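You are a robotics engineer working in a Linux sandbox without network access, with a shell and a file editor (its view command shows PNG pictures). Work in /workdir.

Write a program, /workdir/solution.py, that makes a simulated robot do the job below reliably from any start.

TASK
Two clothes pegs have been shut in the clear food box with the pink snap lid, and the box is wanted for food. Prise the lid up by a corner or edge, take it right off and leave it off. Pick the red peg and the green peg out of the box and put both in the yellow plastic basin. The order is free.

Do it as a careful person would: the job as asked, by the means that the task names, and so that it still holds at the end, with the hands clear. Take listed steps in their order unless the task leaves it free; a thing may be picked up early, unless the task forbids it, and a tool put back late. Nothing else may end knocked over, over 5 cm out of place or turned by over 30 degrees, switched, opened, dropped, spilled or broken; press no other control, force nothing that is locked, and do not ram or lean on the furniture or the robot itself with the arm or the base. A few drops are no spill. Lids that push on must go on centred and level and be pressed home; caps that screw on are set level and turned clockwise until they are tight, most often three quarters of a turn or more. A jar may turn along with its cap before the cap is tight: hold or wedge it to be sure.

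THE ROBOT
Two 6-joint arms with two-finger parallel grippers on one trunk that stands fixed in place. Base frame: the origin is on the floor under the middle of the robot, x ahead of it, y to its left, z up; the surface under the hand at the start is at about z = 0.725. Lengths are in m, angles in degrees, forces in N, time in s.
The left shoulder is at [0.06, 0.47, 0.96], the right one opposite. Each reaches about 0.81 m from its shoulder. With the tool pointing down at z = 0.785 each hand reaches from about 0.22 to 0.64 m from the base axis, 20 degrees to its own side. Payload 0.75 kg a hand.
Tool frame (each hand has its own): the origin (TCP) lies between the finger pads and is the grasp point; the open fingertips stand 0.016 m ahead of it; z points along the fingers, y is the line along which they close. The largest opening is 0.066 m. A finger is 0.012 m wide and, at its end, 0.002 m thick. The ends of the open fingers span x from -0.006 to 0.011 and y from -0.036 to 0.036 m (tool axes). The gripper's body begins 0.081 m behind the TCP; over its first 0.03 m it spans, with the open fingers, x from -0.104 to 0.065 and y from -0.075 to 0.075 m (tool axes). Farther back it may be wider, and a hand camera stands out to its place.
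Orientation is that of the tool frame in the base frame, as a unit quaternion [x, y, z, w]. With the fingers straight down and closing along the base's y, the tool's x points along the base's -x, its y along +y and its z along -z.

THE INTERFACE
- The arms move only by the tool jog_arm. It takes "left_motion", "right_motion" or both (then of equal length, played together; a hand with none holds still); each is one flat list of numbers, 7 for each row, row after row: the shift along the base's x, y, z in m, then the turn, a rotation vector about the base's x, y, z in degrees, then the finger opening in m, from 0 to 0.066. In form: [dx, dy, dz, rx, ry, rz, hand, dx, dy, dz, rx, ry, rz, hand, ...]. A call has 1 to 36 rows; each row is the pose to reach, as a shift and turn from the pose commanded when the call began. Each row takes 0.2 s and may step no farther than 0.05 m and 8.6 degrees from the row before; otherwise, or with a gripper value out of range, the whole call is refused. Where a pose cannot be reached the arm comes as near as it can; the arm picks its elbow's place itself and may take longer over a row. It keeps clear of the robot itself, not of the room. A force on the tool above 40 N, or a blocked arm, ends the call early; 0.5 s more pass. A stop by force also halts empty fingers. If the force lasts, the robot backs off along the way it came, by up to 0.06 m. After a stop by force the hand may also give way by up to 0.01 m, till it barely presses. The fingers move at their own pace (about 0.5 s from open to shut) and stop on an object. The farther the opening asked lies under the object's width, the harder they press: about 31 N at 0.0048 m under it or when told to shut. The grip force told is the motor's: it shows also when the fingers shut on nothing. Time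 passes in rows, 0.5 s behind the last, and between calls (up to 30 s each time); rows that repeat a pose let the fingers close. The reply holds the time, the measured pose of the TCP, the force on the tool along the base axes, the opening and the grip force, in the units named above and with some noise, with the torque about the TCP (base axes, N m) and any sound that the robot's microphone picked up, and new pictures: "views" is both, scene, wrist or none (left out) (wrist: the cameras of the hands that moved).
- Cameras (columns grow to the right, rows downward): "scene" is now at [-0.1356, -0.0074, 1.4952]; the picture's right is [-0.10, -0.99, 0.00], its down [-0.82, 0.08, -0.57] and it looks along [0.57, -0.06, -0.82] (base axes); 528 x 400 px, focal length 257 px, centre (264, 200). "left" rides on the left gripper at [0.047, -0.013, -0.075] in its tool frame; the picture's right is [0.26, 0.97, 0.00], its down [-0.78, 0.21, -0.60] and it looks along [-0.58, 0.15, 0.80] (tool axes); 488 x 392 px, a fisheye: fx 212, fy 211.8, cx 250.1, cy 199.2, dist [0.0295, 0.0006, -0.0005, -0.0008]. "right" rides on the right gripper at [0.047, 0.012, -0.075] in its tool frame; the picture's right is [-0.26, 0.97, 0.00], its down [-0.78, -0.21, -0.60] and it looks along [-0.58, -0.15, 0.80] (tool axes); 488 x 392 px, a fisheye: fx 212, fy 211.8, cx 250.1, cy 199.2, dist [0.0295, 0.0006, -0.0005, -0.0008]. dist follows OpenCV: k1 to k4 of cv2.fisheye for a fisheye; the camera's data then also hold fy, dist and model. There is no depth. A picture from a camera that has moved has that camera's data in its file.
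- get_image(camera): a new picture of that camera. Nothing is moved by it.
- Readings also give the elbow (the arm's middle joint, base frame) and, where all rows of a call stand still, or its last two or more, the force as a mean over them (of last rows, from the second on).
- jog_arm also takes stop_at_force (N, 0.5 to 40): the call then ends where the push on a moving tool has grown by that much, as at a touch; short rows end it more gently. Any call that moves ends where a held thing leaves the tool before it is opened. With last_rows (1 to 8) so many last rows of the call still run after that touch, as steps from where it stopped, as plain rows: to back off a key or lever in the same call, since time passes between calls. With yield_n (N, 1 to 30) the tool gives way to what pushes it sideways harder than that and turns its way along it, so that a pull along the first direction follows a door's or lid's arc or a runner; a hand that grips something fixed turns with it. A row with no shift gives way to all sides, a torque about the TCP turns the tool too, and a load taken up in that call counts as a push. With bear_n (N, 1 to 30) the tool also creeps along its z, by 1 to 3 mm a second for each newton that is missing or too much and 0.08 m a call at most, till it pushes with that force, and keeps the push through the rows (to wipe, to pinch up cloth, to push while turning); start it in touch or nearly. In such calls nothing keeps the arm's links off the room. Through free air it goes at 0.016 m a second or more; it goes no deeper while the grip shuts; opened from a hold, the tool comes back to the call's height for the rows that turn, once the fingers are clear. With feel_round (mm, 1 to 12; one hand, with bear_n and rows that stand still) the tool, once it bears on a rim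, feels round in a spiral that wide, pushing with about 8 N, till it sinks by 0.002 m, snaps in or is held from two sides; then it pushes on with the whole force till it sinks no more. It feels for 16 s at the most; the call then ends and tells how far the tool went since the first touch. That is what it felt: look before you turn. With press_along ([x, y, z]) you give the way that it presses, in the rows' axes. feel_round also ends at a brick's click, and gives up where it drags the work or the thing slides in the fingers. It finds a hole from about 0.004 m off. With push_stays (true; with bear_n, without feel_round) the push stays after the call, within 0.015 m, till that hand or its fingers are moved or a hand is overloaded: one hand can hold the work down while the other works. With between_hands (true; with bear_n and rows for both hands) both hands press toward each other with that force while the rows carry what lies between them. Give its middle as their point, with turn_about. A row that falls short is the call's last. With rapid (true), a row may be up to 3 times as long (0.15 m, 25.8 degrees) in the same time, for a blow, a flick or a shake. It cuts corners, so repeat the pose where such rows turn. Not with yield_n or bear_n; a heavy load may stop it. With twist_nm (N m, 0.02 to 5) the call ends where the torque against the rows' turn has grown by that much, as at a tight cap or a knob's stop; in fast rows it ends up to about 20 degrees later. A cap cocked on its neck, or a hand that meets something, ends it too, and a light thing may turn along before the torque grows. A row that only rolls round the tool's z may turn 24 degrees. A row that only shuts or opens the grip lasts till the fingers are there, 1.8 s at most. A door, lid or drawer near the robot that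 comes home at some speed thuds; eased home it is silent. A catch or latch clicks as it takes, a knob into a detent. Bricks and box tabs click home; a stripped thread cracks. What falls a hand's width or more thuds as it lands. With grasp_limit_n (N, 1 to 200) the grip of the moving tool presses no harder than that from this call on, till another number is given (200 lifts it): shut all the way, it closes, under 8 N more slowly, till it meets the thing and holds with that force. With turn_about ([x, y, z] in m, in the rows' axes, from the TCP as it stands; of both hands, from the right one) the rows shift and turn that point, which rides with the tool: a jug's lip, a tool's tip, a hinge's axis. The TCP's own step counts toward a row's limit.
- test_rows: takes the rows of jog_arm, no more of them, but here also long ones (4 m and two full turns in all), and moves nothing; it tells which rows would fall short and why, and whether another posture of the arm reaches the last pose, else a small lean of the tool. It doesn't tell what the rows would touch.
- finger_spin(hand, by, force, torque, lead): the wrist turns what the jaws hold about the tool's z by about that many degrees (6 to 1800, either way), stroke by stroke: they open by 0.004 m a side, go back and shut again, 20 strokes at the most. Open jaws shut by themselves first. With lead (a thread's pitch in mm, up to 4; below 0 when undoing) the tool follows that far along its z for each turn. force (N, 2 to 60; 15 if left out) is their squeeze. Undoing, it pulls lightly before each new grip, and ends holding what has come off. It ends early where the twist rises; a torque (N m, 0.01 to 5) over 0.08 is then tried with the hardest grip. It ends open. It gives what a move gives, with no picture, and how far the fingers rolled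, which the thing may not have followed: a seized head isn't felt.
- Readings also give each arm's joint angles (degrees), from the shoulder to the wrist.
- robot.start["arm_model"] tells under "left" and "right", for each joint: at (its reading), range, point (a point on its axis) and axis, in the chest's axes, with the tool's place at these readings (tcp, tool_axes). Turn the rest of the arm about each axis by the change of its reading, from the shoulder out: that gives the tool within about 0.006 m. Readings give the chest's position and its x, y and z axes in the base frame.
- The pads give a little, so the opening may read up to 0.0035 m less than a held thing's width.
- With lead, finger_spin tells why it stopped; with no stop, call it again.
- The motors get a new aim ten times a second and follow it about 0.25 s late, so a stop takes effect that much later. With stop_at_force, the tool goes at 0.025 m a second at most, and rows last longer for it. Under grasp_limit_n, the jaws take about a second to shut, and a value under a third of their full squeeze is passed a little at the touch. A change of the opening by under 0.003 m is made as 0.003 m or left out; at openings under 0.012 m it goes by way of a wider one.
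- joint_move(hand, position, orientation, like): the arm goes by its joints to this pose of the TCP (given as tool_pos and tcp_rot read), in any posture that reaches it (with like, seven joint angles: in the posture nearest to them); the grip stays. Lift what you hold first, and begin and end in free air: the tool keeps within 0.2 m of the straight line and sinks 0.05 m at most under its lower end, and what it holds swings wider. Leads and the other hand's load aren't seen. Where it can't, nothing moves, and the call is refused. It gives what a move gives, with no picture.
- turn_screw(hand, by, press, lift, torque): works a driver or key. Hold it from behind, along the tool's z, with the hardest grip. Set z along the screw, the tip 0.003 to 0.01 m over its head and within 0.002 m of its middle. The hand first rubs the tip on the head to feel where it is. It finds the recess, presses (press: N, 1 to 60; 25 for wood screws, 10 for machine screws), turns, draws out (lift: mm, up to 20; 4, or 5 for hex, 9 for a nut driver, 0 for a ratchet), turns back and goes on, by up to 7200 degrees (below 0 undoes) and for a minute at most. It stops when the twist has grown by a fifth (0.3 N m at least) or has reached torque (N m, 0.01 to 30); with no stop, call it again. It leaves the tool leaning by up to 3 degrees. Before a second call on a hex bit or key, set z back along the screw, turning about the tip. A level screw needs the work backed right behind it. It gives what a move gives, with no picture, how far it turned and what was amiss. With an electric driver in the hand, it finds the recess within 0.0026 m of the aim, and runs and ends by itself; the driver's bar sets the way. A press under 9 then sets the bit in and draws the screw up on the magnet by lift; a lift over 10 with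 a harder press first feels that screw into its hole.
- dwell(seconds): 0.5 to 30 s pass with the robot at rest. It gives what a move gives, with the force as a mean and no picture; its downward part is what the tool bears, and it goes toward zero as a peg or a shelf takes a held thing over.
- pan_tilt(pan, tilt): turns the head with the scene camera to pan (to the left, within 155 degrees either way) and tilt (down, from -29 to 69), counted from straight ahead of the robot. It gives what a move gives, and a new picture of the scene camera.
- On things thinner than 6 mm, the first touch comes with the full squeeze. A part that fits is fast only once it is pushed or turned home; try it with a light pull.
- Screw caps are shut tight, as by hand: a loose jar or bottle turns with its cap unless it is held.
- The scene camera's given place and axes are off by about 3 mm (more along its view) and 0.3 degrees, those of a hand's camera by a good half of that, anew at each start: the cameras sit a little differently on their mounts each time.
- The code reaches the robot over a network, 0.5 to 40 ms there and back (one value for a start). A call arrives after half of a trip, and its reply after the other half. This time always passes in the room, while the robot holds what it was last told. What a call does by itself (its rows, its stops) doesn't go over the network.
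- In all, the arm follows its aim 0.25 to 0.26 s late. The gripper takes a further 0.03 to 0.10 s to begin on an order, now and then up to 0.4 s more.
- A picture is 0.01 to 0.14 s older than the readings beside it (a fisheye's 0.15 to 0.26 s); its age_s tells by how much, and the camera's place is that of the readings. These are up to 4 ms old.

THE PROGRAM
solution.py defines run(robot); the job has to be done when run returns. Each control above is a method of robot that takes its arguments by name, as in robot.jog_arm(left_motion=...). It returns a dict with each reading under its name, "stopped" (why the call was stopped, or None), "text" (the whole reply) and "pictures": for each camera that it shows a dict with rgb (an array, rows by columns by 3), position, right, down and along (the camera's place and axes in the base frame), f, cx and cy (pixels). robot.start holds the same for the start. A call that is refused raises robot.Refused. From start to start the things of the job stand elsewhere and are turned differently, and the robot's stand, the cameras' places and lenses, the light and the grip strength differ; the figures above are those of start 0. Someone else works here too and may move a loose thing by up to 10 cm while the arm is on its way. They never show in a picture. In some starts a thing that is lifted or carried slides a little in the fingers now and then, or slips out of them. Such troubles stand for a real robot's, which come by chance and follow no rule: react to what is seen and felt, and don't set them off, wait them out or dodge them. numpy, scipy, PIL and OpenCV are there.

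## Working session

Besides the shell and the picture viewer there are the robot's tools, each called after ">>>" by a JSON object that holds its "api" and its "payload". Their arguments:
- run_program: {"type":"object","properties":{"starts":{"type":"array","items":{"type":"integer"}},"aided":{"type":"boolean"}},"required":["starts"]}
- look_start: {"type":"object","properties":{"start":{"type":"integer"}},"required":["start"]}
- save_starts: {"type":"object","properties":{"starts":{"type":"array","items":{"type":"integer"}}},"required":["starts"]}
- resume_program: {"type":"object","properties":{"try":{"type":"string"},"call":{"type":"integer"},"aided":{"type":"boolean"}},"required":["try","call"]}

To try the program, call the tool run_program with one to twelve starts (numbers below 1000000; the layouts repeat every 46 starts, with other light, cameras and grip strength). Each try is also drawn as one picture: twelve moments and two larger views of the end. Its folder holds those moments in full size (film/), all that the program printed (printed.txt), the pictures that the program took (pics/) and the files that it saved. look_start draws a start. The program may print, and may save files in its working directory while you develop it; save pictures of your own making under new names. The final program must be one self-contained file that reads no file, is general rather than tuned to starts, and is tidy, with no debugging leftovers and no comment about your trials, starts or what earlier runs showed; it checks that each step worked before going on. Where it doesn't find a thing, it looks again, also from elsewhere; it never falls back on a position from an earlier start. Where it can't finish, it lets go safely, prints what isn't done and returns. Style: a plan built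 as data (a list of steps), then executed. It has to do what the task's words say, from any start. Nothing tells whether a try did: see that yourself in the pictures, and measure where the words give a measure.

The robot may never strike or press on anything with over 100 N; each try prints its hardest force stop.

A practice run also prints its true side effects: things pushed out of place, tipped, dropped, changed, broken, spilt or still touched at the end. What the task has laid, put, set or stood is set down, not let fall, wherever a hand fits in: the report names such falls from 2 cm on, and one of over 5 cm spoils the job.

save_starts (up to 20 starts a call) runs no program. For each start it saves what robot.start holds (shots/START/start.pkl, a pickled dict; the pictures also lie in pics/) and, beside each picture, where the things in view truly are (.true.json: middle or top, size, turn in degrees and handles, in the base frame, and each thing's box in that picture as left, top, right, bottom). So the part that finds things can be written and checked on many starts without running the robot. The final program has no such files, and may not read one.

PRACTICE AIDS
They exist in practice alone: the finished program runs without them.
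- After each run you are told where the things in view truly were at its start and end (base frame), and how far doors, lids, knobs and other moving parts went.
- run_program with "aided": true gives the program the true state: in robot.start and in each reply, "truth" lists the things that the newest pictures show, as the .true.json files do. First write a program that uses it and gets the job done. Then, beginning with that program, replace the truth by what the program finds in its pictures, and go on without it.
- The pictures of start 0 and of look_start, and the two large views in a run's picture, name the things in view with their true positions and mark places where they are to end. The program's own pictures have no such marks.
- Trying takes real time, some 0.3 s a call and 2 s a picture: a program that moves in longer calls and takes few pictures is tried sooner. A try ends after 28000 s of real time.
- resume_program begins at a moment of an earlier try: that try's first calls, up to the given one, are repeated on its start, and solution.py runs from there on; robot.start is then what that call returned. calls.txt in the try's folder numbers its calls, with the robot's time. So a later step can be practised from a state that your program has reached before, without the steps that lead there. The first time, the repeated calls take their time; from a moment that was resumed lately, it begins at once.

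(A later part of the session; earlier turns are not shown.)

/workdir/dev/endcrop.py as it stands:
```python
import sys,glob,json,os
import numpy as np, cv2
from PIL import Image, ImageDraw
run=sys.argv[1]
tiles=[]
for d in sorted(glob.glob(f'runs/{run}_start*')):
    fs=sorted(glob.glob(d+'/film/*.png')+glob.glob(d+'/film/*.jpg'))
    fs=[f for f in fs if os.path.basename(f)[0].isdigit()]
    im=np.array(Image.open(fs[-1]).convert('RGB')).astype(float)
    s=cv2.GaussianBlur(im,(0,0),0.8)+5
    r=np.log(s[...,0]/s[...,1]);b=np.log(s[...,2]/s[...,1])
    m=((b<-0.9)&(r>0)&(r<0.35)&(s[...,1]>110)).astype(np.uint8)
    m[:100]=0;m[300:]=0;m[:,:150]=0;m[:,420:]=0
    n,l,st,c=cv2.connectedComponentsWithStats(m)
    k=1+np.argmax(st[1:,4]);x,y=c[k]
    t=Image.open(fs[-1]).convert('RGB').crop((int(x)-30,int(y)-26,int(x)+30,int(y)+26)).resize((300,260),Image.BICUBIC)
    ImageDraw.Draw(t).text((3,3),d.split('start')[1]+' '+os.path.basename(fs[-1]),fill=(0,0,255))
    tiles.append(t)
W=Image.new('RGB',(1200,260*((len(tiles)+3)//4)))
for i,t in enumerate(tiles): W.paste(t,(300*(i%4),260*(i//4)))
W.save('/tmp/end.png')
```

```bash
cd /workdir && python3 dev/endcrop.py 099
```

```text
(no output)
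```

View /tmp/end.png

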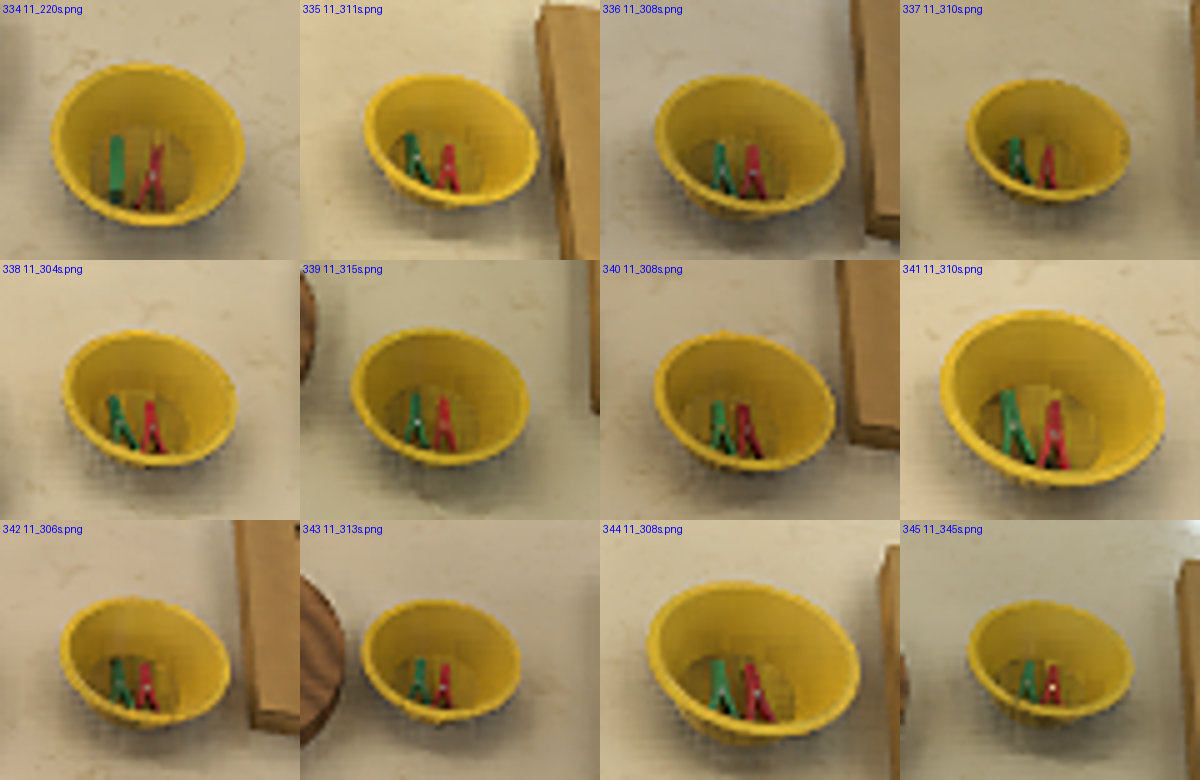

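>>> {"api": "run_program", "payload": {"starts": [346,347,348,349,350,351,352,353,354,355,356]}}

```text
start 346: the program ran to its end; ended at 305 s after 260 calls; force stops 0; side effects: none; picture: runs/100_start346/film.png
truly, at the start (base frame, m): food box middle [0.405, 0.15, 0.789], turned 90.0 degrees; plastic basin middle [0.448, -0.129, 0.751], turned 41.0 degrees; lid middle [0.405, 0.15, 0.816], turned 90.0 degrees; round chopping board middle [0.425, 0.15, 0.742], turned 90.0 degrees; clothes peg jaw middle [0.606, 0.355, 0.73], turned to -0.0 degrees (shut 0.0, open 26.0); clothes peg middle [0.606, 0.344, 0.73], turned 90.0 degrees
truly, at the end (base frame, m): food box middle [0.415, 0.134, 0.789], turned 90.0 degrees; clothes peg middle [0.427, -0.156, 0.734], turned 91.0 degrees; plastic basin middle [0.435, -0.143, 0.751], turned 43.0 degrees; clothes peg middle [0.433, -0.124, 0.734], turned 108.0 degrees; tea cup middle [0.458, -0.595, 0.781], turned 90.0 degrees; tea cup middle [0.451, -0.519, 0.781], turned 90.0 degrees; tea cup middle [0.522, -0.598, 0.781], turned 90.0 degrees; teapot lid middle [0.618, -0.566, 0.888], turned -120.0 degrees; garlic clove middle [0.435, -0.72, 0.732], turned 111.0 degrees; lid middle [0.301, 0.386, 0.73], turned 89.0 degrees; garlic clove middle [0.434, -0.754, 0.732], turned 136.0 degrees; garlic clove middle [0.476, -0.722, 0.732], turned 161.0 degrees; stone pestle middle [0.534, -0.749, 0.8], turned 90.0 degrees; garlic clove middle [0.475, -0.756, 0.732], turned -174.0 degrees; teapot middle [0.619, -0.563, 0.818], turned -120.0 degrees; tea tray middle [0.565, -0.45, 0.742], turned 87.0 degrees
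truly, parts that move: clothes peg jaw turns from 0 (shut) to 26 (open) degrees: -0 at the start, -0 to -0 on the way, -0 at the end; clothes peg jaw turns from 0 (shut) to 26 (open) degrees: -0 at the start, -0 to -0 on the way, -0 at the end; clothes peg jaw turns from 0 (shut) to 26 (open) degrees: -0 at the start, -0 to -0 on the way, -0 at the end; clothes peg jaw turns from 0 (shut) to 26 (open) degrees: -0 at the start, -0 to -0 on the way, -0 at the end; clothes peg jaw turns from 0 (shut) to 26 (open) degrees: -0 at the start, -0 to -0 on the way, -0 at the end; clothes peg jaw turns from 0 (shut) to 26 (open) degrees: -0 at the start, -0 to -0 on the way, -0 at the end; clothes peg jaw turns from 0 (shut) to 26 (open) degrees: -0 at the start, -0 to -0 on the way, -0 at the end; clothes peg jaw turns from 0 (shut) to 26 (open) degrees: -0 at the start, -0 to -0 on the way, -0 at the end
Done: the lid is off and both pegs are in the basin.

start 347: the program ran to its end; ended at 211 s after 174 calls; force stops 0; side effects: none; picture: runs/100_start347/film.png
truly, at the start (base frame, m): food box middle [0.4, 0.017, 0.789], turned 90.0 degrees; plastic basin middle [0.547, -0.244, 0.751], turned 97.0 degrees; lid middle [0.4, 0.017, 0.816], turned 90.0 degrees; round chopping board middle [0.42, 0.017, 0.742], turned 90.0 degrees; clothes peg middle [0.601, 0.211, 0.73], turned 90.0 degrees; clothes peg jaw middle [0.601, 0.222, 0.73], turned to -0.0 degrees (shut 0.0, open 26.0)
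truly, at the end (base frame, m): food box middle [0.391, 0.01, 0.789], turned 90.0 degrees; clothes peg middle [0.544, -0.26, 0.734], turned 120.0 degrees; plastic basin middle [0.546, -0.244, 0.751], turned 96.0 degrees; clothes peg middle [0.544, -0.231, 0.734], turned 93.0 degrees; tea cup middle [0.501, -0.619, 0.781], turned 90.0 degrees; tea cup middle [0.508, -0.695, 0.781], turned 90.0 degrees; tea cup middle [0.572, -0.698, 0.781], turned 90.0 degrees; teapot lid middle [0.668, -0.666, 0.888], turned -120.0 degrees; tea tray middle [0.615, -0.55, 0.742], turned 87.0 degrees; teapot middle [0.669, -0.663, 0.818], turned -120.0 degrees; stone pestle middle [0.584, -0.849, 0.8], turned 90.0 degrees; lid middle [0.322, 0.232, 0.73], turned 90.0 degrees
truly, parts that move: clothes peg jaw turns from 0 (shut) to 26 (open) degrees: -0 at the start, -0 to -0 on the way, -0 at the end; clothes peg jaw turns from 0 (shut) to 26 (open) degrees: -0 at the start, -0 to -0 on the way, -0 at the end; clothes peg jaw turns from 0 (shut) to 26 (open) degrees: -0 at the start, -0 to -0 on the way, -0 at the end; clothes peg jaw turns from 0 (shut) to 26 (open) degrees: -0 at the start, -0 to -0 on the way, -0 at the end; clothes peg jaw turns from 0 (shut) to 26 (open) degrees: -0 at the start, -0 to -0 on the way, -0 at the end; clothes peg jaw turns from 0 (shut) to 26 (open) degrees: -0 at the start, -0 to -0 on the way, -0 at the end; clothes peg jaw turns from 0 (shut) to 26 (open) degrees: -0 at the start, -0 to -0 on the way, -0 at the end; clothes peg jaw turns from 0 (shut) to 26 (open) degrees: -0 at the start, -0 to -0 on the way, -0 at the end
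Done: the lid is off and both pegs are in the basin.

start 348: the program ran to its end; ended at 298 s after 249 calls; force stops 0; side effects: none; picture: runs/100_start348/film.png
truly, at the start (base frame, m): food box middle [0.45, 0.086, 0.789], turned 90.0 degrees; plastic basin middle [0.605, -0.202, 0.751], turned -26.0 degrees; lid middle [0.45, 0.086, 0.816], turned 90.0 degrees; round chopping board middle [0.47, 0.086, 0.742], turned 90.0 degrees
truly, at the end (base frame, m): food box middle [0.446, 0.06, 0.789], turned 93.0 degrees; clothes peg middle [0.583, -0.229, 0.734], turned 87.0 degrees; plastic basin middle [0.592, -0.213, 0.751], turned -26.0 degrees; tea cup middle [0.551, -0.619, 0.781], turned 90.0 degrees; tea cup middle [0.558, -0.695, 0.781], turned 90.0 degrees; lid middle [0.422, 0.342, 0.73], turned 85.0 degrees; tea cup middle [0.622, -0.698, 0.781], turned 90.0 degrees; tea tray middle [0.665, -0.55, 0.742], turned 87.0 degrees; teapot lid middle [0.718, -0.666, 0.888], turned -120.0 degrees
truly, parts that move: clothes peg jaw turns from 0 (shut) to 26 (open) degrees: -0 at the start, -0 to -0 on the way, -0 at the end; clothes peg jaw turns from 0 (shut) to 26 (open) degrees: -0 at the start, -0 to -0 on the way, -0 at the end; clothes peg jaw turns from 0 (shut) to 26 (open) degrees: -0 at the start, -0 to -0 on the way, -0 at the end; clothes peg jaw turns from 0 (shut) to 26 (open) degrees: -0 at the start, -0 to -0 on the way, -0 at the end; clothes peg jaw turns from 0 (shut) to 26 (open) degrees: -0 at the start, -0 to -0 on the way, -0 at the end; clothes peg jaw turns from 0 (shut) to 26 (open) degrees: -0 at the start, -0 to -0 on the way, -0 at the end; clothes peg jaw turns from 0 (shut) to 26 (open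) degrees: -0 at the start, -0 to -0 on the way, -0 at the end; clothes peg jaw turns from 0 (shut) to 26 (open) degrees: -0 at the start, -0 to -0 on the way, -0 at the end
Done: the lid is off and both pegs are in the basin.

start 349: the program ran to its end; ended at 352 s after 290 calls; force stops 0; side effects: none; picture: runs/100_start349/film.png
truly, at the start (base frame, m): food box middle [0.4, 0.184, 0.789], turned 90.0 degrees; plastic basin middle [0.404, -0.126, 0.751], turned -113.0 degrees; lid middle [0.4, 0.184, 0.816], turned 90.0 degrees; clothes peg middle [0.601, 0.378, 0.73], turned 90.0 degrees; clothes peg jaw middle [0.601, 0.389, 0.73], turned to -0.0 degrees (shut 0.0, open 26.0); round chopping board middle [0.42, 0.184, 0.742], turned 90.0 degrees
truly, at the end (base frame, m): food box middle [0.412, 0.169, 0.789], turned 89.0 degrees; clothes peg middle [0.392, -0.149, 0.735], turned 79.0 degrees; plastic basin middle [0.403, -0.132, 0.751], turned -113.0 degrees; clothes peg middle [0.398, -0.122, 0.734], turned 92.0 degrees; tea cup middle [0.502, -0.569, 0.781], turned 90.0 degrees; tea cup middle [0.508, -0.645, 0.781], turned 90.0 degrees; lid middle [0.373, 0.446, 0.73], turned 93.0 degrees; tea cup middle [0.573, -0.648, 0.781], turned 90.0 degrees; teapot lid middle [0.668, -0.616, 0.888], turned -120.0 degrees; garlic clove middle [0.527, -0.772, 0.732], turned 161.0 degrees; tea tray middle [0.615, -0.5, 0.742], turned 87.0 degrees; teapot middle [0.67, -0.613, 0.818], turned -120.0 degrees; stone pestle middle [0.584, -0.799, 0.8], turned 90.0 degrees; clothes peg jaw middle [0.601, 0.389, 0.73], turned to -0.0 degrees (shut 0.0, open 26.0); clothes peg middle [0.601, 0.378, 0.73], turned 90.0 degrees
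truly, parts that move: clothes peg jaw turns from 0 (shut) to 26 (open) degrees: -0 at the start, -0 to -0 on the way, -0 at the end; clothes peg jaw turns from 0 (shut) to 26 (open) degrees: -0 at the start, -0 to -0 on the way, -0 at the end; clothes peg jaw turns from 0 (shut) to 26 (open) degrees: -0 at the start, -0 to -0 on the way, -0 at the end; clothes peg jaw turns from 0 (shut) to 26 (open) degrees: -0 at the start, -0 to -0 on the way, -0 at the end; clothes peg jaw turns from 0 (shut) to 26 (open) degrees: -0 at the start, -0 to -0 on the way, -0 at the end; clothes peg jaw turns from 0 (shut) to 26 (open) degrees: -0 at the start, -0 to -0 on the way, -0 at the end; clothes peg jaw turns from 0 (shut) to 26 (open) degrees: -0 at the start, -0 to -0 on the way, -0 at the end; clothes peg jaw turns from 0 (shut) to 26 (open) degrees: -0 at the start, -0 to -0 on the way, -0 at the end
take the lid off: the fingers did not get the loose lid
Done: the lid is off and both pegs are in the basin.

start 350: the program ran to its end; ended at 221 s after 183 calls; force stops 0; side effects: none; picture: runs/100_start350/film.png
truly, at the start (base frame, m): food box middle [0.45, 0.236, 0.789], turned 90.0 degrees; plastic basin middle [0.455, -0.056, 0.751], turned -170.0 degrees; lid middle [0.45, 0.236, 0.816], turned 90.0 degrees; round chopping board middle [0.47, 0.236, 0.742], turned 90.0 degrees; clothes peg middle [0.651, 0.43, 0.73], turned 90.0 degrees; clothes peg jaw middle [0.651, 0.441, 0.73], turned to -0.0 degrees (shut 0.0, open 26.0)
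truly, at the end (base frame, m): food box middle [0.452, 0.224, 0.789], turned 91.0 degrees; clothes peg middle [0.439, -0.063, 0.734], turned 85.0 degrees; plastic basin middle [0.446, -0.038, 0.751], turned -174.0 degrees; clothes peg middle [0.444, -0.032, 0.734], turned 82.0 degrees; lid middle [0.404, 0.496, 0.73], turned 95.0 degrees; tea cup middle [0.552, -0.569, 0.781], turned 90.0 degrees; tea cup middle [0.558, -0.645, 0.781], turned 90.0 degrees; tea cup middle [0.623, -0.648, 0.781], turned 90.0 degrees; teapot lid middle [0.718, -0.616, 0.888], turned -120.0 degrees; garlic clove middle [0.577, -0.772, 0.732], turned 161.0 degrees; tea tray middle [0.665, -0.5, 0.742], turned 87.0 degrees; stone pestle middle [0.634, -0.799, 0.8], turned 90.0 degrees; teapot middle [0.72, -0.613, 0.818], turned -120.0 degrees; round chopping board middle [0.47, 0.236, 0.742], turned 90.0 degrees
truly, parts that move: clothes peg jaw turns from 0 (shut) to 26 (open) degrees: -0 at the start, -0 to -0 on the way, -0 at the end; clothes peg jaw turns from 0 (shut) to 26 (open) degrees: -0 at the start, -0 to -0 on the way, -0 at the end; clothes peg jaw turns from 0 (shut) to 26 (open) degrees: -0 at the start, -0 to -0 on the way, -0 at the end; clothes peg jaw turns from 0 (shut) to 26 (open) degrees: -0 at the start, -0 to -0 on the way, -0 at the end; clothes peg jaw turns from 0 (shut) to 26 (open) degrees: -0 at the start, -0 to -0 on the way, -0 at the end; clothes peg jaw turns from 0 (shut) to 26 (open) degrees: -0 at the start, -0 to -0 on the way, -0 at the end; clothes peg jaw turns from 0 (shut) to 26 (open) degrees: -0 at the start, -0 to -0 on the way, -0 at the end; clothes peg jaw turns from 0 (shut) to 26 (open) degrees: -0 at the start, -0 to -0 on the way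, -0 at the end
Done: the lid is off and both pegs are in the basin.

start 351: the program ran to its end; ended at 307 s after 256 calls; force stops 0; side effects: none; picture: runs/100_start351/film.png
truly, at the start (base frame, m): food box middle [0.494, 0.1, 0.789], turned 90.0 degrees; plastic basin middle [0.42, -0.184, 0.751], turned 20.0 degrees; lid middle [0.494, 0.1, 0.816], turned 90.0 degrees; round chopping board middle [0.514, 0.1, 0.742], turned 90.0 degrees; clothes peg middle [0.695, 0.294, 0.73], turned 90.0 degrees; clothes peg jaw middle [0.695, 0.305, 0.73], turned to -0.0 degrees (shut 0.0, open 26.0)
truly, at the end (base frame, m): food box middle [0.499, 0.082, 0.789], turned 89.0 degrees; clothes peg middle [0.409, -0.202, 0.734], turned 91.0 degrees; plastic basin middle [0.418, -0.188, 0.751], turned 20.0 degrees; clothes peg middle [0.412, -0.178, 0.734], turned 94.0 degrees; tea cup middle [0.551, -0.569, 0.781], turned 90.0 degrees; tea cup middle [0.558, -0.645, 0.781], turned 90.0 degrees; lid middle [0.392, 0.336, 0.73], turned 90.0 degrees; tea cup middle [0.622, -0.648, 0.781], turned 90.0 degrees; garlic clove middle [0.535, -0.77, 0.732], turned 111.0 degrees; teapot lid middle [0.718, -0.616, 0.888], turned -120.0 degrees; garlic clove middle [0.576, -0.772, 0.732], turned 161.0 degrees; tea tray middle [0.665, -0.5, 0.742], turned 87.0 degrees; garlic clove middle [0.575, -0.806, 0.732], turned -174.0 degrees; stone pestle middle [0.634, -0.799, 0.8], turned 90.0 degrees; teapot middle [0.719, -0.613, 0.818], turned -120.0 degrees
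truly, parts that move: clothes peg jaw turns from 0 (shut) to 26 (open) degrees: -0 at the start, -0 to -0 on the way, -0 at the end; clothes peg jaw turns from 0 (shut) to 26 (open) degrees: -0 at the start, -0 to -0 on the way, -0 at the end; clothes peg jaw turns from 0 (shut) to 26 (open) degrees: -0 at the start, -0 to -0 on the way, -0 at the end; clothes peg jaw turns from 0 (shut) to 26 (open) degrees: -0 at the start, -0 to -0 on the way, -0 at the end; clothes peg jaw turns from 0 (shut) to 26 (open) degrees: -0 at the start, -0 to -0 on the way, -0 at the end; clothes peg jaw turns from 0 (shut) to 26 (open) degrees: -0 at the start, -0 to -0 on the way, -0 at the end; clothes peg jaw turns from 0 (shut) to 26 (open) degrees: -0 at the start, -0 to -0 on the way, -0 at the end; clothes peg jaw turns from 0 (shut) to 26 (open) degrees: -0 at the start, -0 to -0 on the way, -0 at the end
Done: the lid is off and both pegs are in the basin.

start 352: the program ran to its end; ended at 341 s after 278 calls; force stops 0; side effects: none; picture: runs/100_start352/film.png
truly, at the start (base frame, m): food box middle [0.4, 0.073, 0.789], turned 90.0 degrees; plastic basin middle [0.375, -0.177, 0.751], turned 11.0 degrees; lid middle [0.4, 0.073, 0.816], turned 90.0 degrees; round chopping board middle [0.42, 0.073, 0.742], turned 90.0 degrees; clothes peg middle [0.601, 0.267, 0.73], turned 90.0 degrees; clothes peg jaw middle [0.601, 0.278, 0.73], turned to -0.0 degrees (shut 0.0, open 26.0)
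truly, at the end (base frame, m): food box middle [0.407, 0.095, 0.789], turned 95.0 degrees; clothes peg middle [0.358, -0.197, 0.734], turned 97.0 degrees; plastic basin middle [0.366, -0.184, 0.751], turned 10.0 degrees; clothes peg middle [0.364, -0.166, 0.734], turned 110.0 degrees; tea cup middle [0.501, -0.669, 0.781], turned 90.0 degrees; tea cup middle [0.508, -0.745, 0.781], turned 90.0 degrees; lid middle [0.381, 0.324, 0.73], turned 98.0 degrees; tea cup middle [0.572, -0.748, 0.781], turned 90.0 degrees; tea tray middle [0.615, -0.6, 0.742], turned 87.0 degrees; teapot lid middle [0.668, -0.716, 0.888], turned -120.0 degrees; teapot middle [0.669, -0.713, 0.818], turned -120.0 degrees
truly, parts that move: clothes peg jaw turns from 0 (shut) to 26 (open) degrees: -0 at the start, -0 to -0 on the way, -0 at the end; clothes peg jaw turns from 0 (shut) to 26 (open) degrees: -0 at the start, -0 to -0 on the way, -0 at the end; clothes peg jaw turns from 0 (shut) to 26 (open) degrees: -0 at the start, -0 to -0 on the way, -0 at the end; clothes peg jaw turns from 0 (shut) to 26 (open) degrees: -0 at the start, -0 to -0 on the way, -0 at the end; clothes peg jaw turns from 0 (shut) to 26 (open) degrees: -0 at the start, -0 to -0 on the way, -0 at the end; clothes peg jaw turns from 0 (shut) to 26 (open) degrees: -0 at the start, -0 to -0 on the way, -0 at the end; clothes peg jaw turns from 0 (shut) to 26 (open) degrees: -0 at the start, -0 to -0 on the way, -0 at the end; clothes peg jaw turns from 0 (shut) to 26 (open) degrees: -0 at the start, -0 to -0 on the way, -0 at the end
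take the lid off: the fingers did not get the loose lid
Done: the lid is off and both pegs are in the basin.

start 353: the program ran to its end; ended at 377 s after 307 calls; force stops 0; side effects: none; picture: runs/100_start353/film.png
truly, at the start (base frame, m): food box middle [0.45, 0.224, 0.789], turned 90.0 degrees; plastic basin middle [0.441, -0.134, 0.751], turned 108.0 degrees; lid middle [0.45, 0.224, 0.816], turned 90.0 degrees; round chopping board middle [0.47, 0.224, 0.742], turned 90.0 degrees; clothes peg middle [0.651, 0.418, 0.73], turned 90.0 degrees; clothes peg jaw middle [0.651, 0.429, 0.73], turned to -0.0 degrees (shut 0.0, open 26.0)
truly, at the end (base frame, m): food box middle [0.441, 0.213, 0.789], turned 92.0 degrees; clothes peg middle [0.431, -0.16, 0.734], turned 99.0 degrees; plastic basin middle [0.436, -0.144, 0.751], turned 107.0 degrees; clothes peg middle [0.43, -0.133, 0.734], turned 104.0 degrees; lid middle [0.401, 0.479, 0.73], turned 85.0 degrees; tea cup middle [0.552, -0.569, 0.781], turned 90.0 degrees; tea cup middle [0.558, -0.645, 0.781], turned 90.0 degrees; tea cup middle [0.623, -0.648, 0.781], turned 90.0 degrees; garlic clove middle [0.536, -0.77, 0.732], turned 111.0 degrees; teapot lid middle [0.718, -0.616, 0.888], turned -120.0 degrees; garlic clove middle [0.577, -0.772, 0.732], turned 161.0 degrees; tea tray middle [0.665, -0.5, 0.742], turned 87.0 degrees; stone pestle middle [0.634, -0.799, 0.8], turned 90.0 degrees; teapot middle [0.72, -0.613, 0.818], turned -120.0 degrees
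truly, parts that move: clothes peg jaw turns from 0 (shut) to 26 (open) degrees: -0 at the start, -0 to -0 on the way, -0 at the end; clothes peg jaw turns from 0 (shut) to 26 (open) degrees: -0 at the start, -0 to -0 on the way, -0 at the end; clothes peg jaw turns from 0 (shut) to 26 (open) degrees: -0 at the start, -0 to -0 on the way, -0 at the end; clothes peg jaw turns from 0 (shut) to 26 (open) degrees: -0 at the start, -0 to -0 on the way, -0 at the end; clothes peg jaw turns from 0 (shut) to 26 (open) degrees: -0 at the start, -0 to -0 on the way, -0 at the end; clothes peg jaw turns from 0 (shut) to 26 (open) degrees: -0 at the start, -0 to -0 on the way, -0 at the end; clothes peg jaw turns from 0 (shut) to 26 (open) degrees: -0 at the start, -0 to -0 on the way, -0 at the end; clothes peg jaw turns from 0 (shut) to 26 (open) degrees: -0 at the start, -0 to -0 on the way, -0 at the end
take the lid off: the fingers did not get the loose lid
Done: the lid is off and both pegs are in the basin.

start 354: the program ran to its end; ended at 214 s after 177 calls; force stops 0; side effects: none; picture: runs/100_start354/film.png
truly, at the start (base frame, m): food box middle [0.4, 0.223, 0.789], turned 90.0 degrees; plastic basin middle [0.402, -0.079, 0.751], turned 141.0 degrees; lid middle [0.4, 0.223, 0.816], turned 90.0 degrees; round chopping board middle [0.42, 0.223, 0.742], turned 90.0 degrees; clothes peg jaw middle [0.601, 0.428, 0.73], turned to -0.0 degrees (shut 0.0, open 26.0); clothes peg middle [0.601, 0.417, 0.73], turned 90.0 degrees
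truly, at the end (base frame, m): food box middle [0.405, 0.211, 0.789], turned 89.0 degrees; clothes peg middle [0.38, -0.084, 0.734], turned 85.0 degrees; plastic basin middle [0.387, -0.064, 0.751], turned 143.0 degrees; clothes peg middle [0.38, -0.059, 0.734], turned 89.0 degrees; tea cup middle [0.501, -0.569, 0.781], turned 90.0 degrees; lid middle [0.34, 0.477, 0.73], turned 89.0 degrees; tea cup middle [0.508, -0.645, 0.781], turned 90.0 degrees; tea cup middle [0.572, -0.648, 0.781], turned 90.0 degrees; teapot lid middle [0.668, -0.616, 0.888], turned -120.0 degrees; tea tray middle [0.615, -0.5, 0.742], turned 87.0 degrees; teapot middle [0.669, -0.613, 0.818], turned -120.0 degrees; stone pestle middle [0.584, -0.799, 0.8], turned 90.0 degrees; round chopping board middle [0.42, 0.223, 0.742], turned 90.0 degrees
truly, parts that move: clothes peg jaw turns from 0 (shut) to 26 (open) degrees: -0 at the start, -0 to -0 on the way, -0 at the end; clothes peg jaw turns from 0 (shut) to 26 (open) degrees: -0 at the start, -0 to -0 on the way, -0 at the end; clothes peg jaw turns from 0 (shut) to 26 (open) degrees: -0 at the start, -0 to -0 on the way, -0 at the end; clothes peg jaw turns from 0 (shut) to 26 (open) degrees: -0 at the start, -0 to -0 on the way, -0 at the end; clothes peg jaw turns from 0 (shut) to 26 (open) degrees: -0 at the start, -0 to -0 on the way, -0 at the end; clothes peg jaw turns from 0 (shut) to 26 (open) degrees: -0 at the start, -0 to -0 on the way, -0 at the end; clothes peg jaw turns from 0 (shut) to 26 (open) degrees: -0 at the start, -0 to -0 on the way, -0 at the end; clothes peg jaw turns from 0 (shut) to 26 (open) degrees: -0 at the start, -0 to -0 on the way, -0 at the end
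Done: the lid is off and both pegs are in the basin.

start 355: the program ran to its end; ended at 316 s after 263 calls; force stops 0; side effects: none; picture: runs/100_start355/film.png
truly, at the start (base frame, m): food box middle [0.47, 0.1, 0.789], turned 90.0 degrees; plastic basin middle [0.619, -0.163, 0.751], turned -105.0 degrees; lid middle [0.47, 0.1, 0.816], turned 90.0 degrees; round chopping board middle [0.49, 0.1, 0.742], turned 90.0 degrees; clothes peg jaw middle [0.671, 0.305, 0.73], turned to -0.0 degrees (shut 0.0, open 26.0); clothes peg middle [0.671, 0.294, 0.73], turned 90.0 degrees
truly, at the end (base frame, m): food box middle [0.473, 0.094, 0.789], turned 98.0 degrees; clothes peg middle [0.611, -0.18, 0.734], turned 98.0 degrees; plastic basin middle [0.616, -0.163, 0.751], turned -107.0 degrees; tea cup middle [0.501, -0.569, 0.781], turned 90.0 degrees; tea cup middle [0.508, -0.645, 0.781], turned 90.0 degrees; tea cup middle [0.572, -0.648, 0.781], turned 90.0 degrees; lid middle [0.383, 0.347, 0.73], turned 92.0 degrees; teapot lid middle [0.668, -0.616, 0.888], turned -120.0 degrees; garlic clove middle [0.484, -0.804, 0.732], turned 136.0 degrees; tea tray middle [0.615, -0.5, 0.742], turned 87.0 degrees; teapot middle [0.669, -0.613, 0.818], turned -120.0 degrees; stone pestle middle [0.584, -0.799, 0.8], turned 90.0 degrees
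truly, parts that move: clothes peg jaw turns from 0 (shut) to 26 (open) degrees: -0 at the start, -0 to -0 on the way, -0 at the end; clothes peg jaw turns from 0 (shut) to 26 (open) degrees: -0 at the start, -0 to -0 on the way, -0 at the end; clothes peg jaw turns from 0 (shut) to 26 (open) degrees: -0 at the start, -0 to -0 on the way, -0 at the end; clothes peg jaw turns from 0 (shut) to 26 (open) degrees: -0 at the start, -0 to -0 on the way, -0 at the end; clothes peg jaw turns from 0 (shut) to 26 (open) degrees: -0 at the start, -0 to -0 on the way, -0 at the end; clothes peg jaw turns from 0 (shut) to 26 (open) degrees: -0 at the start, -0 to -0 on the way, -0 at the end; clothes peg jaw turns from 0 (shut) to 26 (open) degrees: -0 at the start, -0 to -0 on the way, -0 at the end; clothes peg jaw turns from 0 (shut) to 26 (open) degrees: -0 at the start, -0 to -0 on the way, -0 at the end
Done: the lid is off and both pegs are in the basin.

start 356: the program ran to its end; ended at 282 s after 221 calls; force stops 0; side effects: none; picture: runs/100_start356/film.png
truly, at the start (base frame, m): food box middle [0.4, 0.331, 0.789], turned 90.0 degrees; plastic basin middle [0.36, 0.072, 0.751], turned -71.0 degrees; lid middle [0.4, 0.331, 0.816], turned 90.0 degrees; round chopping board middle [0.42, 0.331, 0.742], turned 90.0 degrees
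truly, at the end (base frame, m): food box middle [0.368, 0.33, 0.789], turned 95.0 degrees; clothes peg middle [0.346, 0.072, 0.734], turned 91.0 degrees; plastic basin middle [0.352, 0.09, 0.751], turned -70.0 degrees; clothes peg middle [0.349, 0.103, 0.734], turned 98.0 degrees; lid middle [0.359, 0.59, 0.73], turned 92.0 degrees; tea cup middle [0.508, -0.595, 0.781], turned 90.0 degrees; tea cup middle [0.501, -0.519, 0.781], turned 90.0 degrees; tea cup middle [0.572, -0.598, 0.781], turned 90.0 degrees; garlic clove middle [0.485, -0.72, 0.732], turned 111.0 degrees; round chopping board middle [0.42, 0.331, 0.742], turned 90.0 degrees; garlic clove middle [0.526, -0.722, 0.732], turned 161.0 degrees; teapot lid middle [0.668, -0.566, 0.888], turned -120.0 degrees; stone pestle middle [0.584, -0.749, 0.8], turned 90.0 degrees; garlic clove middle [0.525, -0.756, 0.732], turned -174.0 degrees; clothes peg jaw middle [0.601, 0.536, 0.73], turned to -0.0 degrees (shut 0.0, open 26.0); clothes peg middle [0.601, 0.525, 0.73], turned 90.0 degrees
truly, parts that move: clothes peg jaw turns from 0 (shut) to 26 (open) degrees: -0 at the start, -0 to -0 on the way, -0 at the end; clothes peg jaw turns from 0 (shut) to 26 (open) degrees: -0 at the start, -0 to -0 on the way, -0 at the end; clothes peg jaw turns from 0 (shut) to 26 (open) degrees: -0 at the start, -0 to -0 on the way, -0 at the end; clothes peg jaw turns from 0 (shut) to 26 (open) degrees: -0 at the start, -0 to -0 on the way, -0 at the end; clothes peg jaw turns from 0 (shut) to 26 (open) degrees: -0 at the start, -0 to -0 on the way, -0 at the end; clothes peg jaw turns from 0 (shut) to 26 (open) degrees: -0 at the start, -0 to -0 on the way, -0 at the end; clothes peg jaw turns from 0 (shut) to 26 (open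) degrees: -0 at the start, -0 to -0 on the way, -0 at the end; clothes peg jaw turns from 0 (shut) to 26 (open) degrees: -0 at the start, -0 to -0 on the way, -0 at the end
Done: the lid is off and both pegs are in the basin.
```

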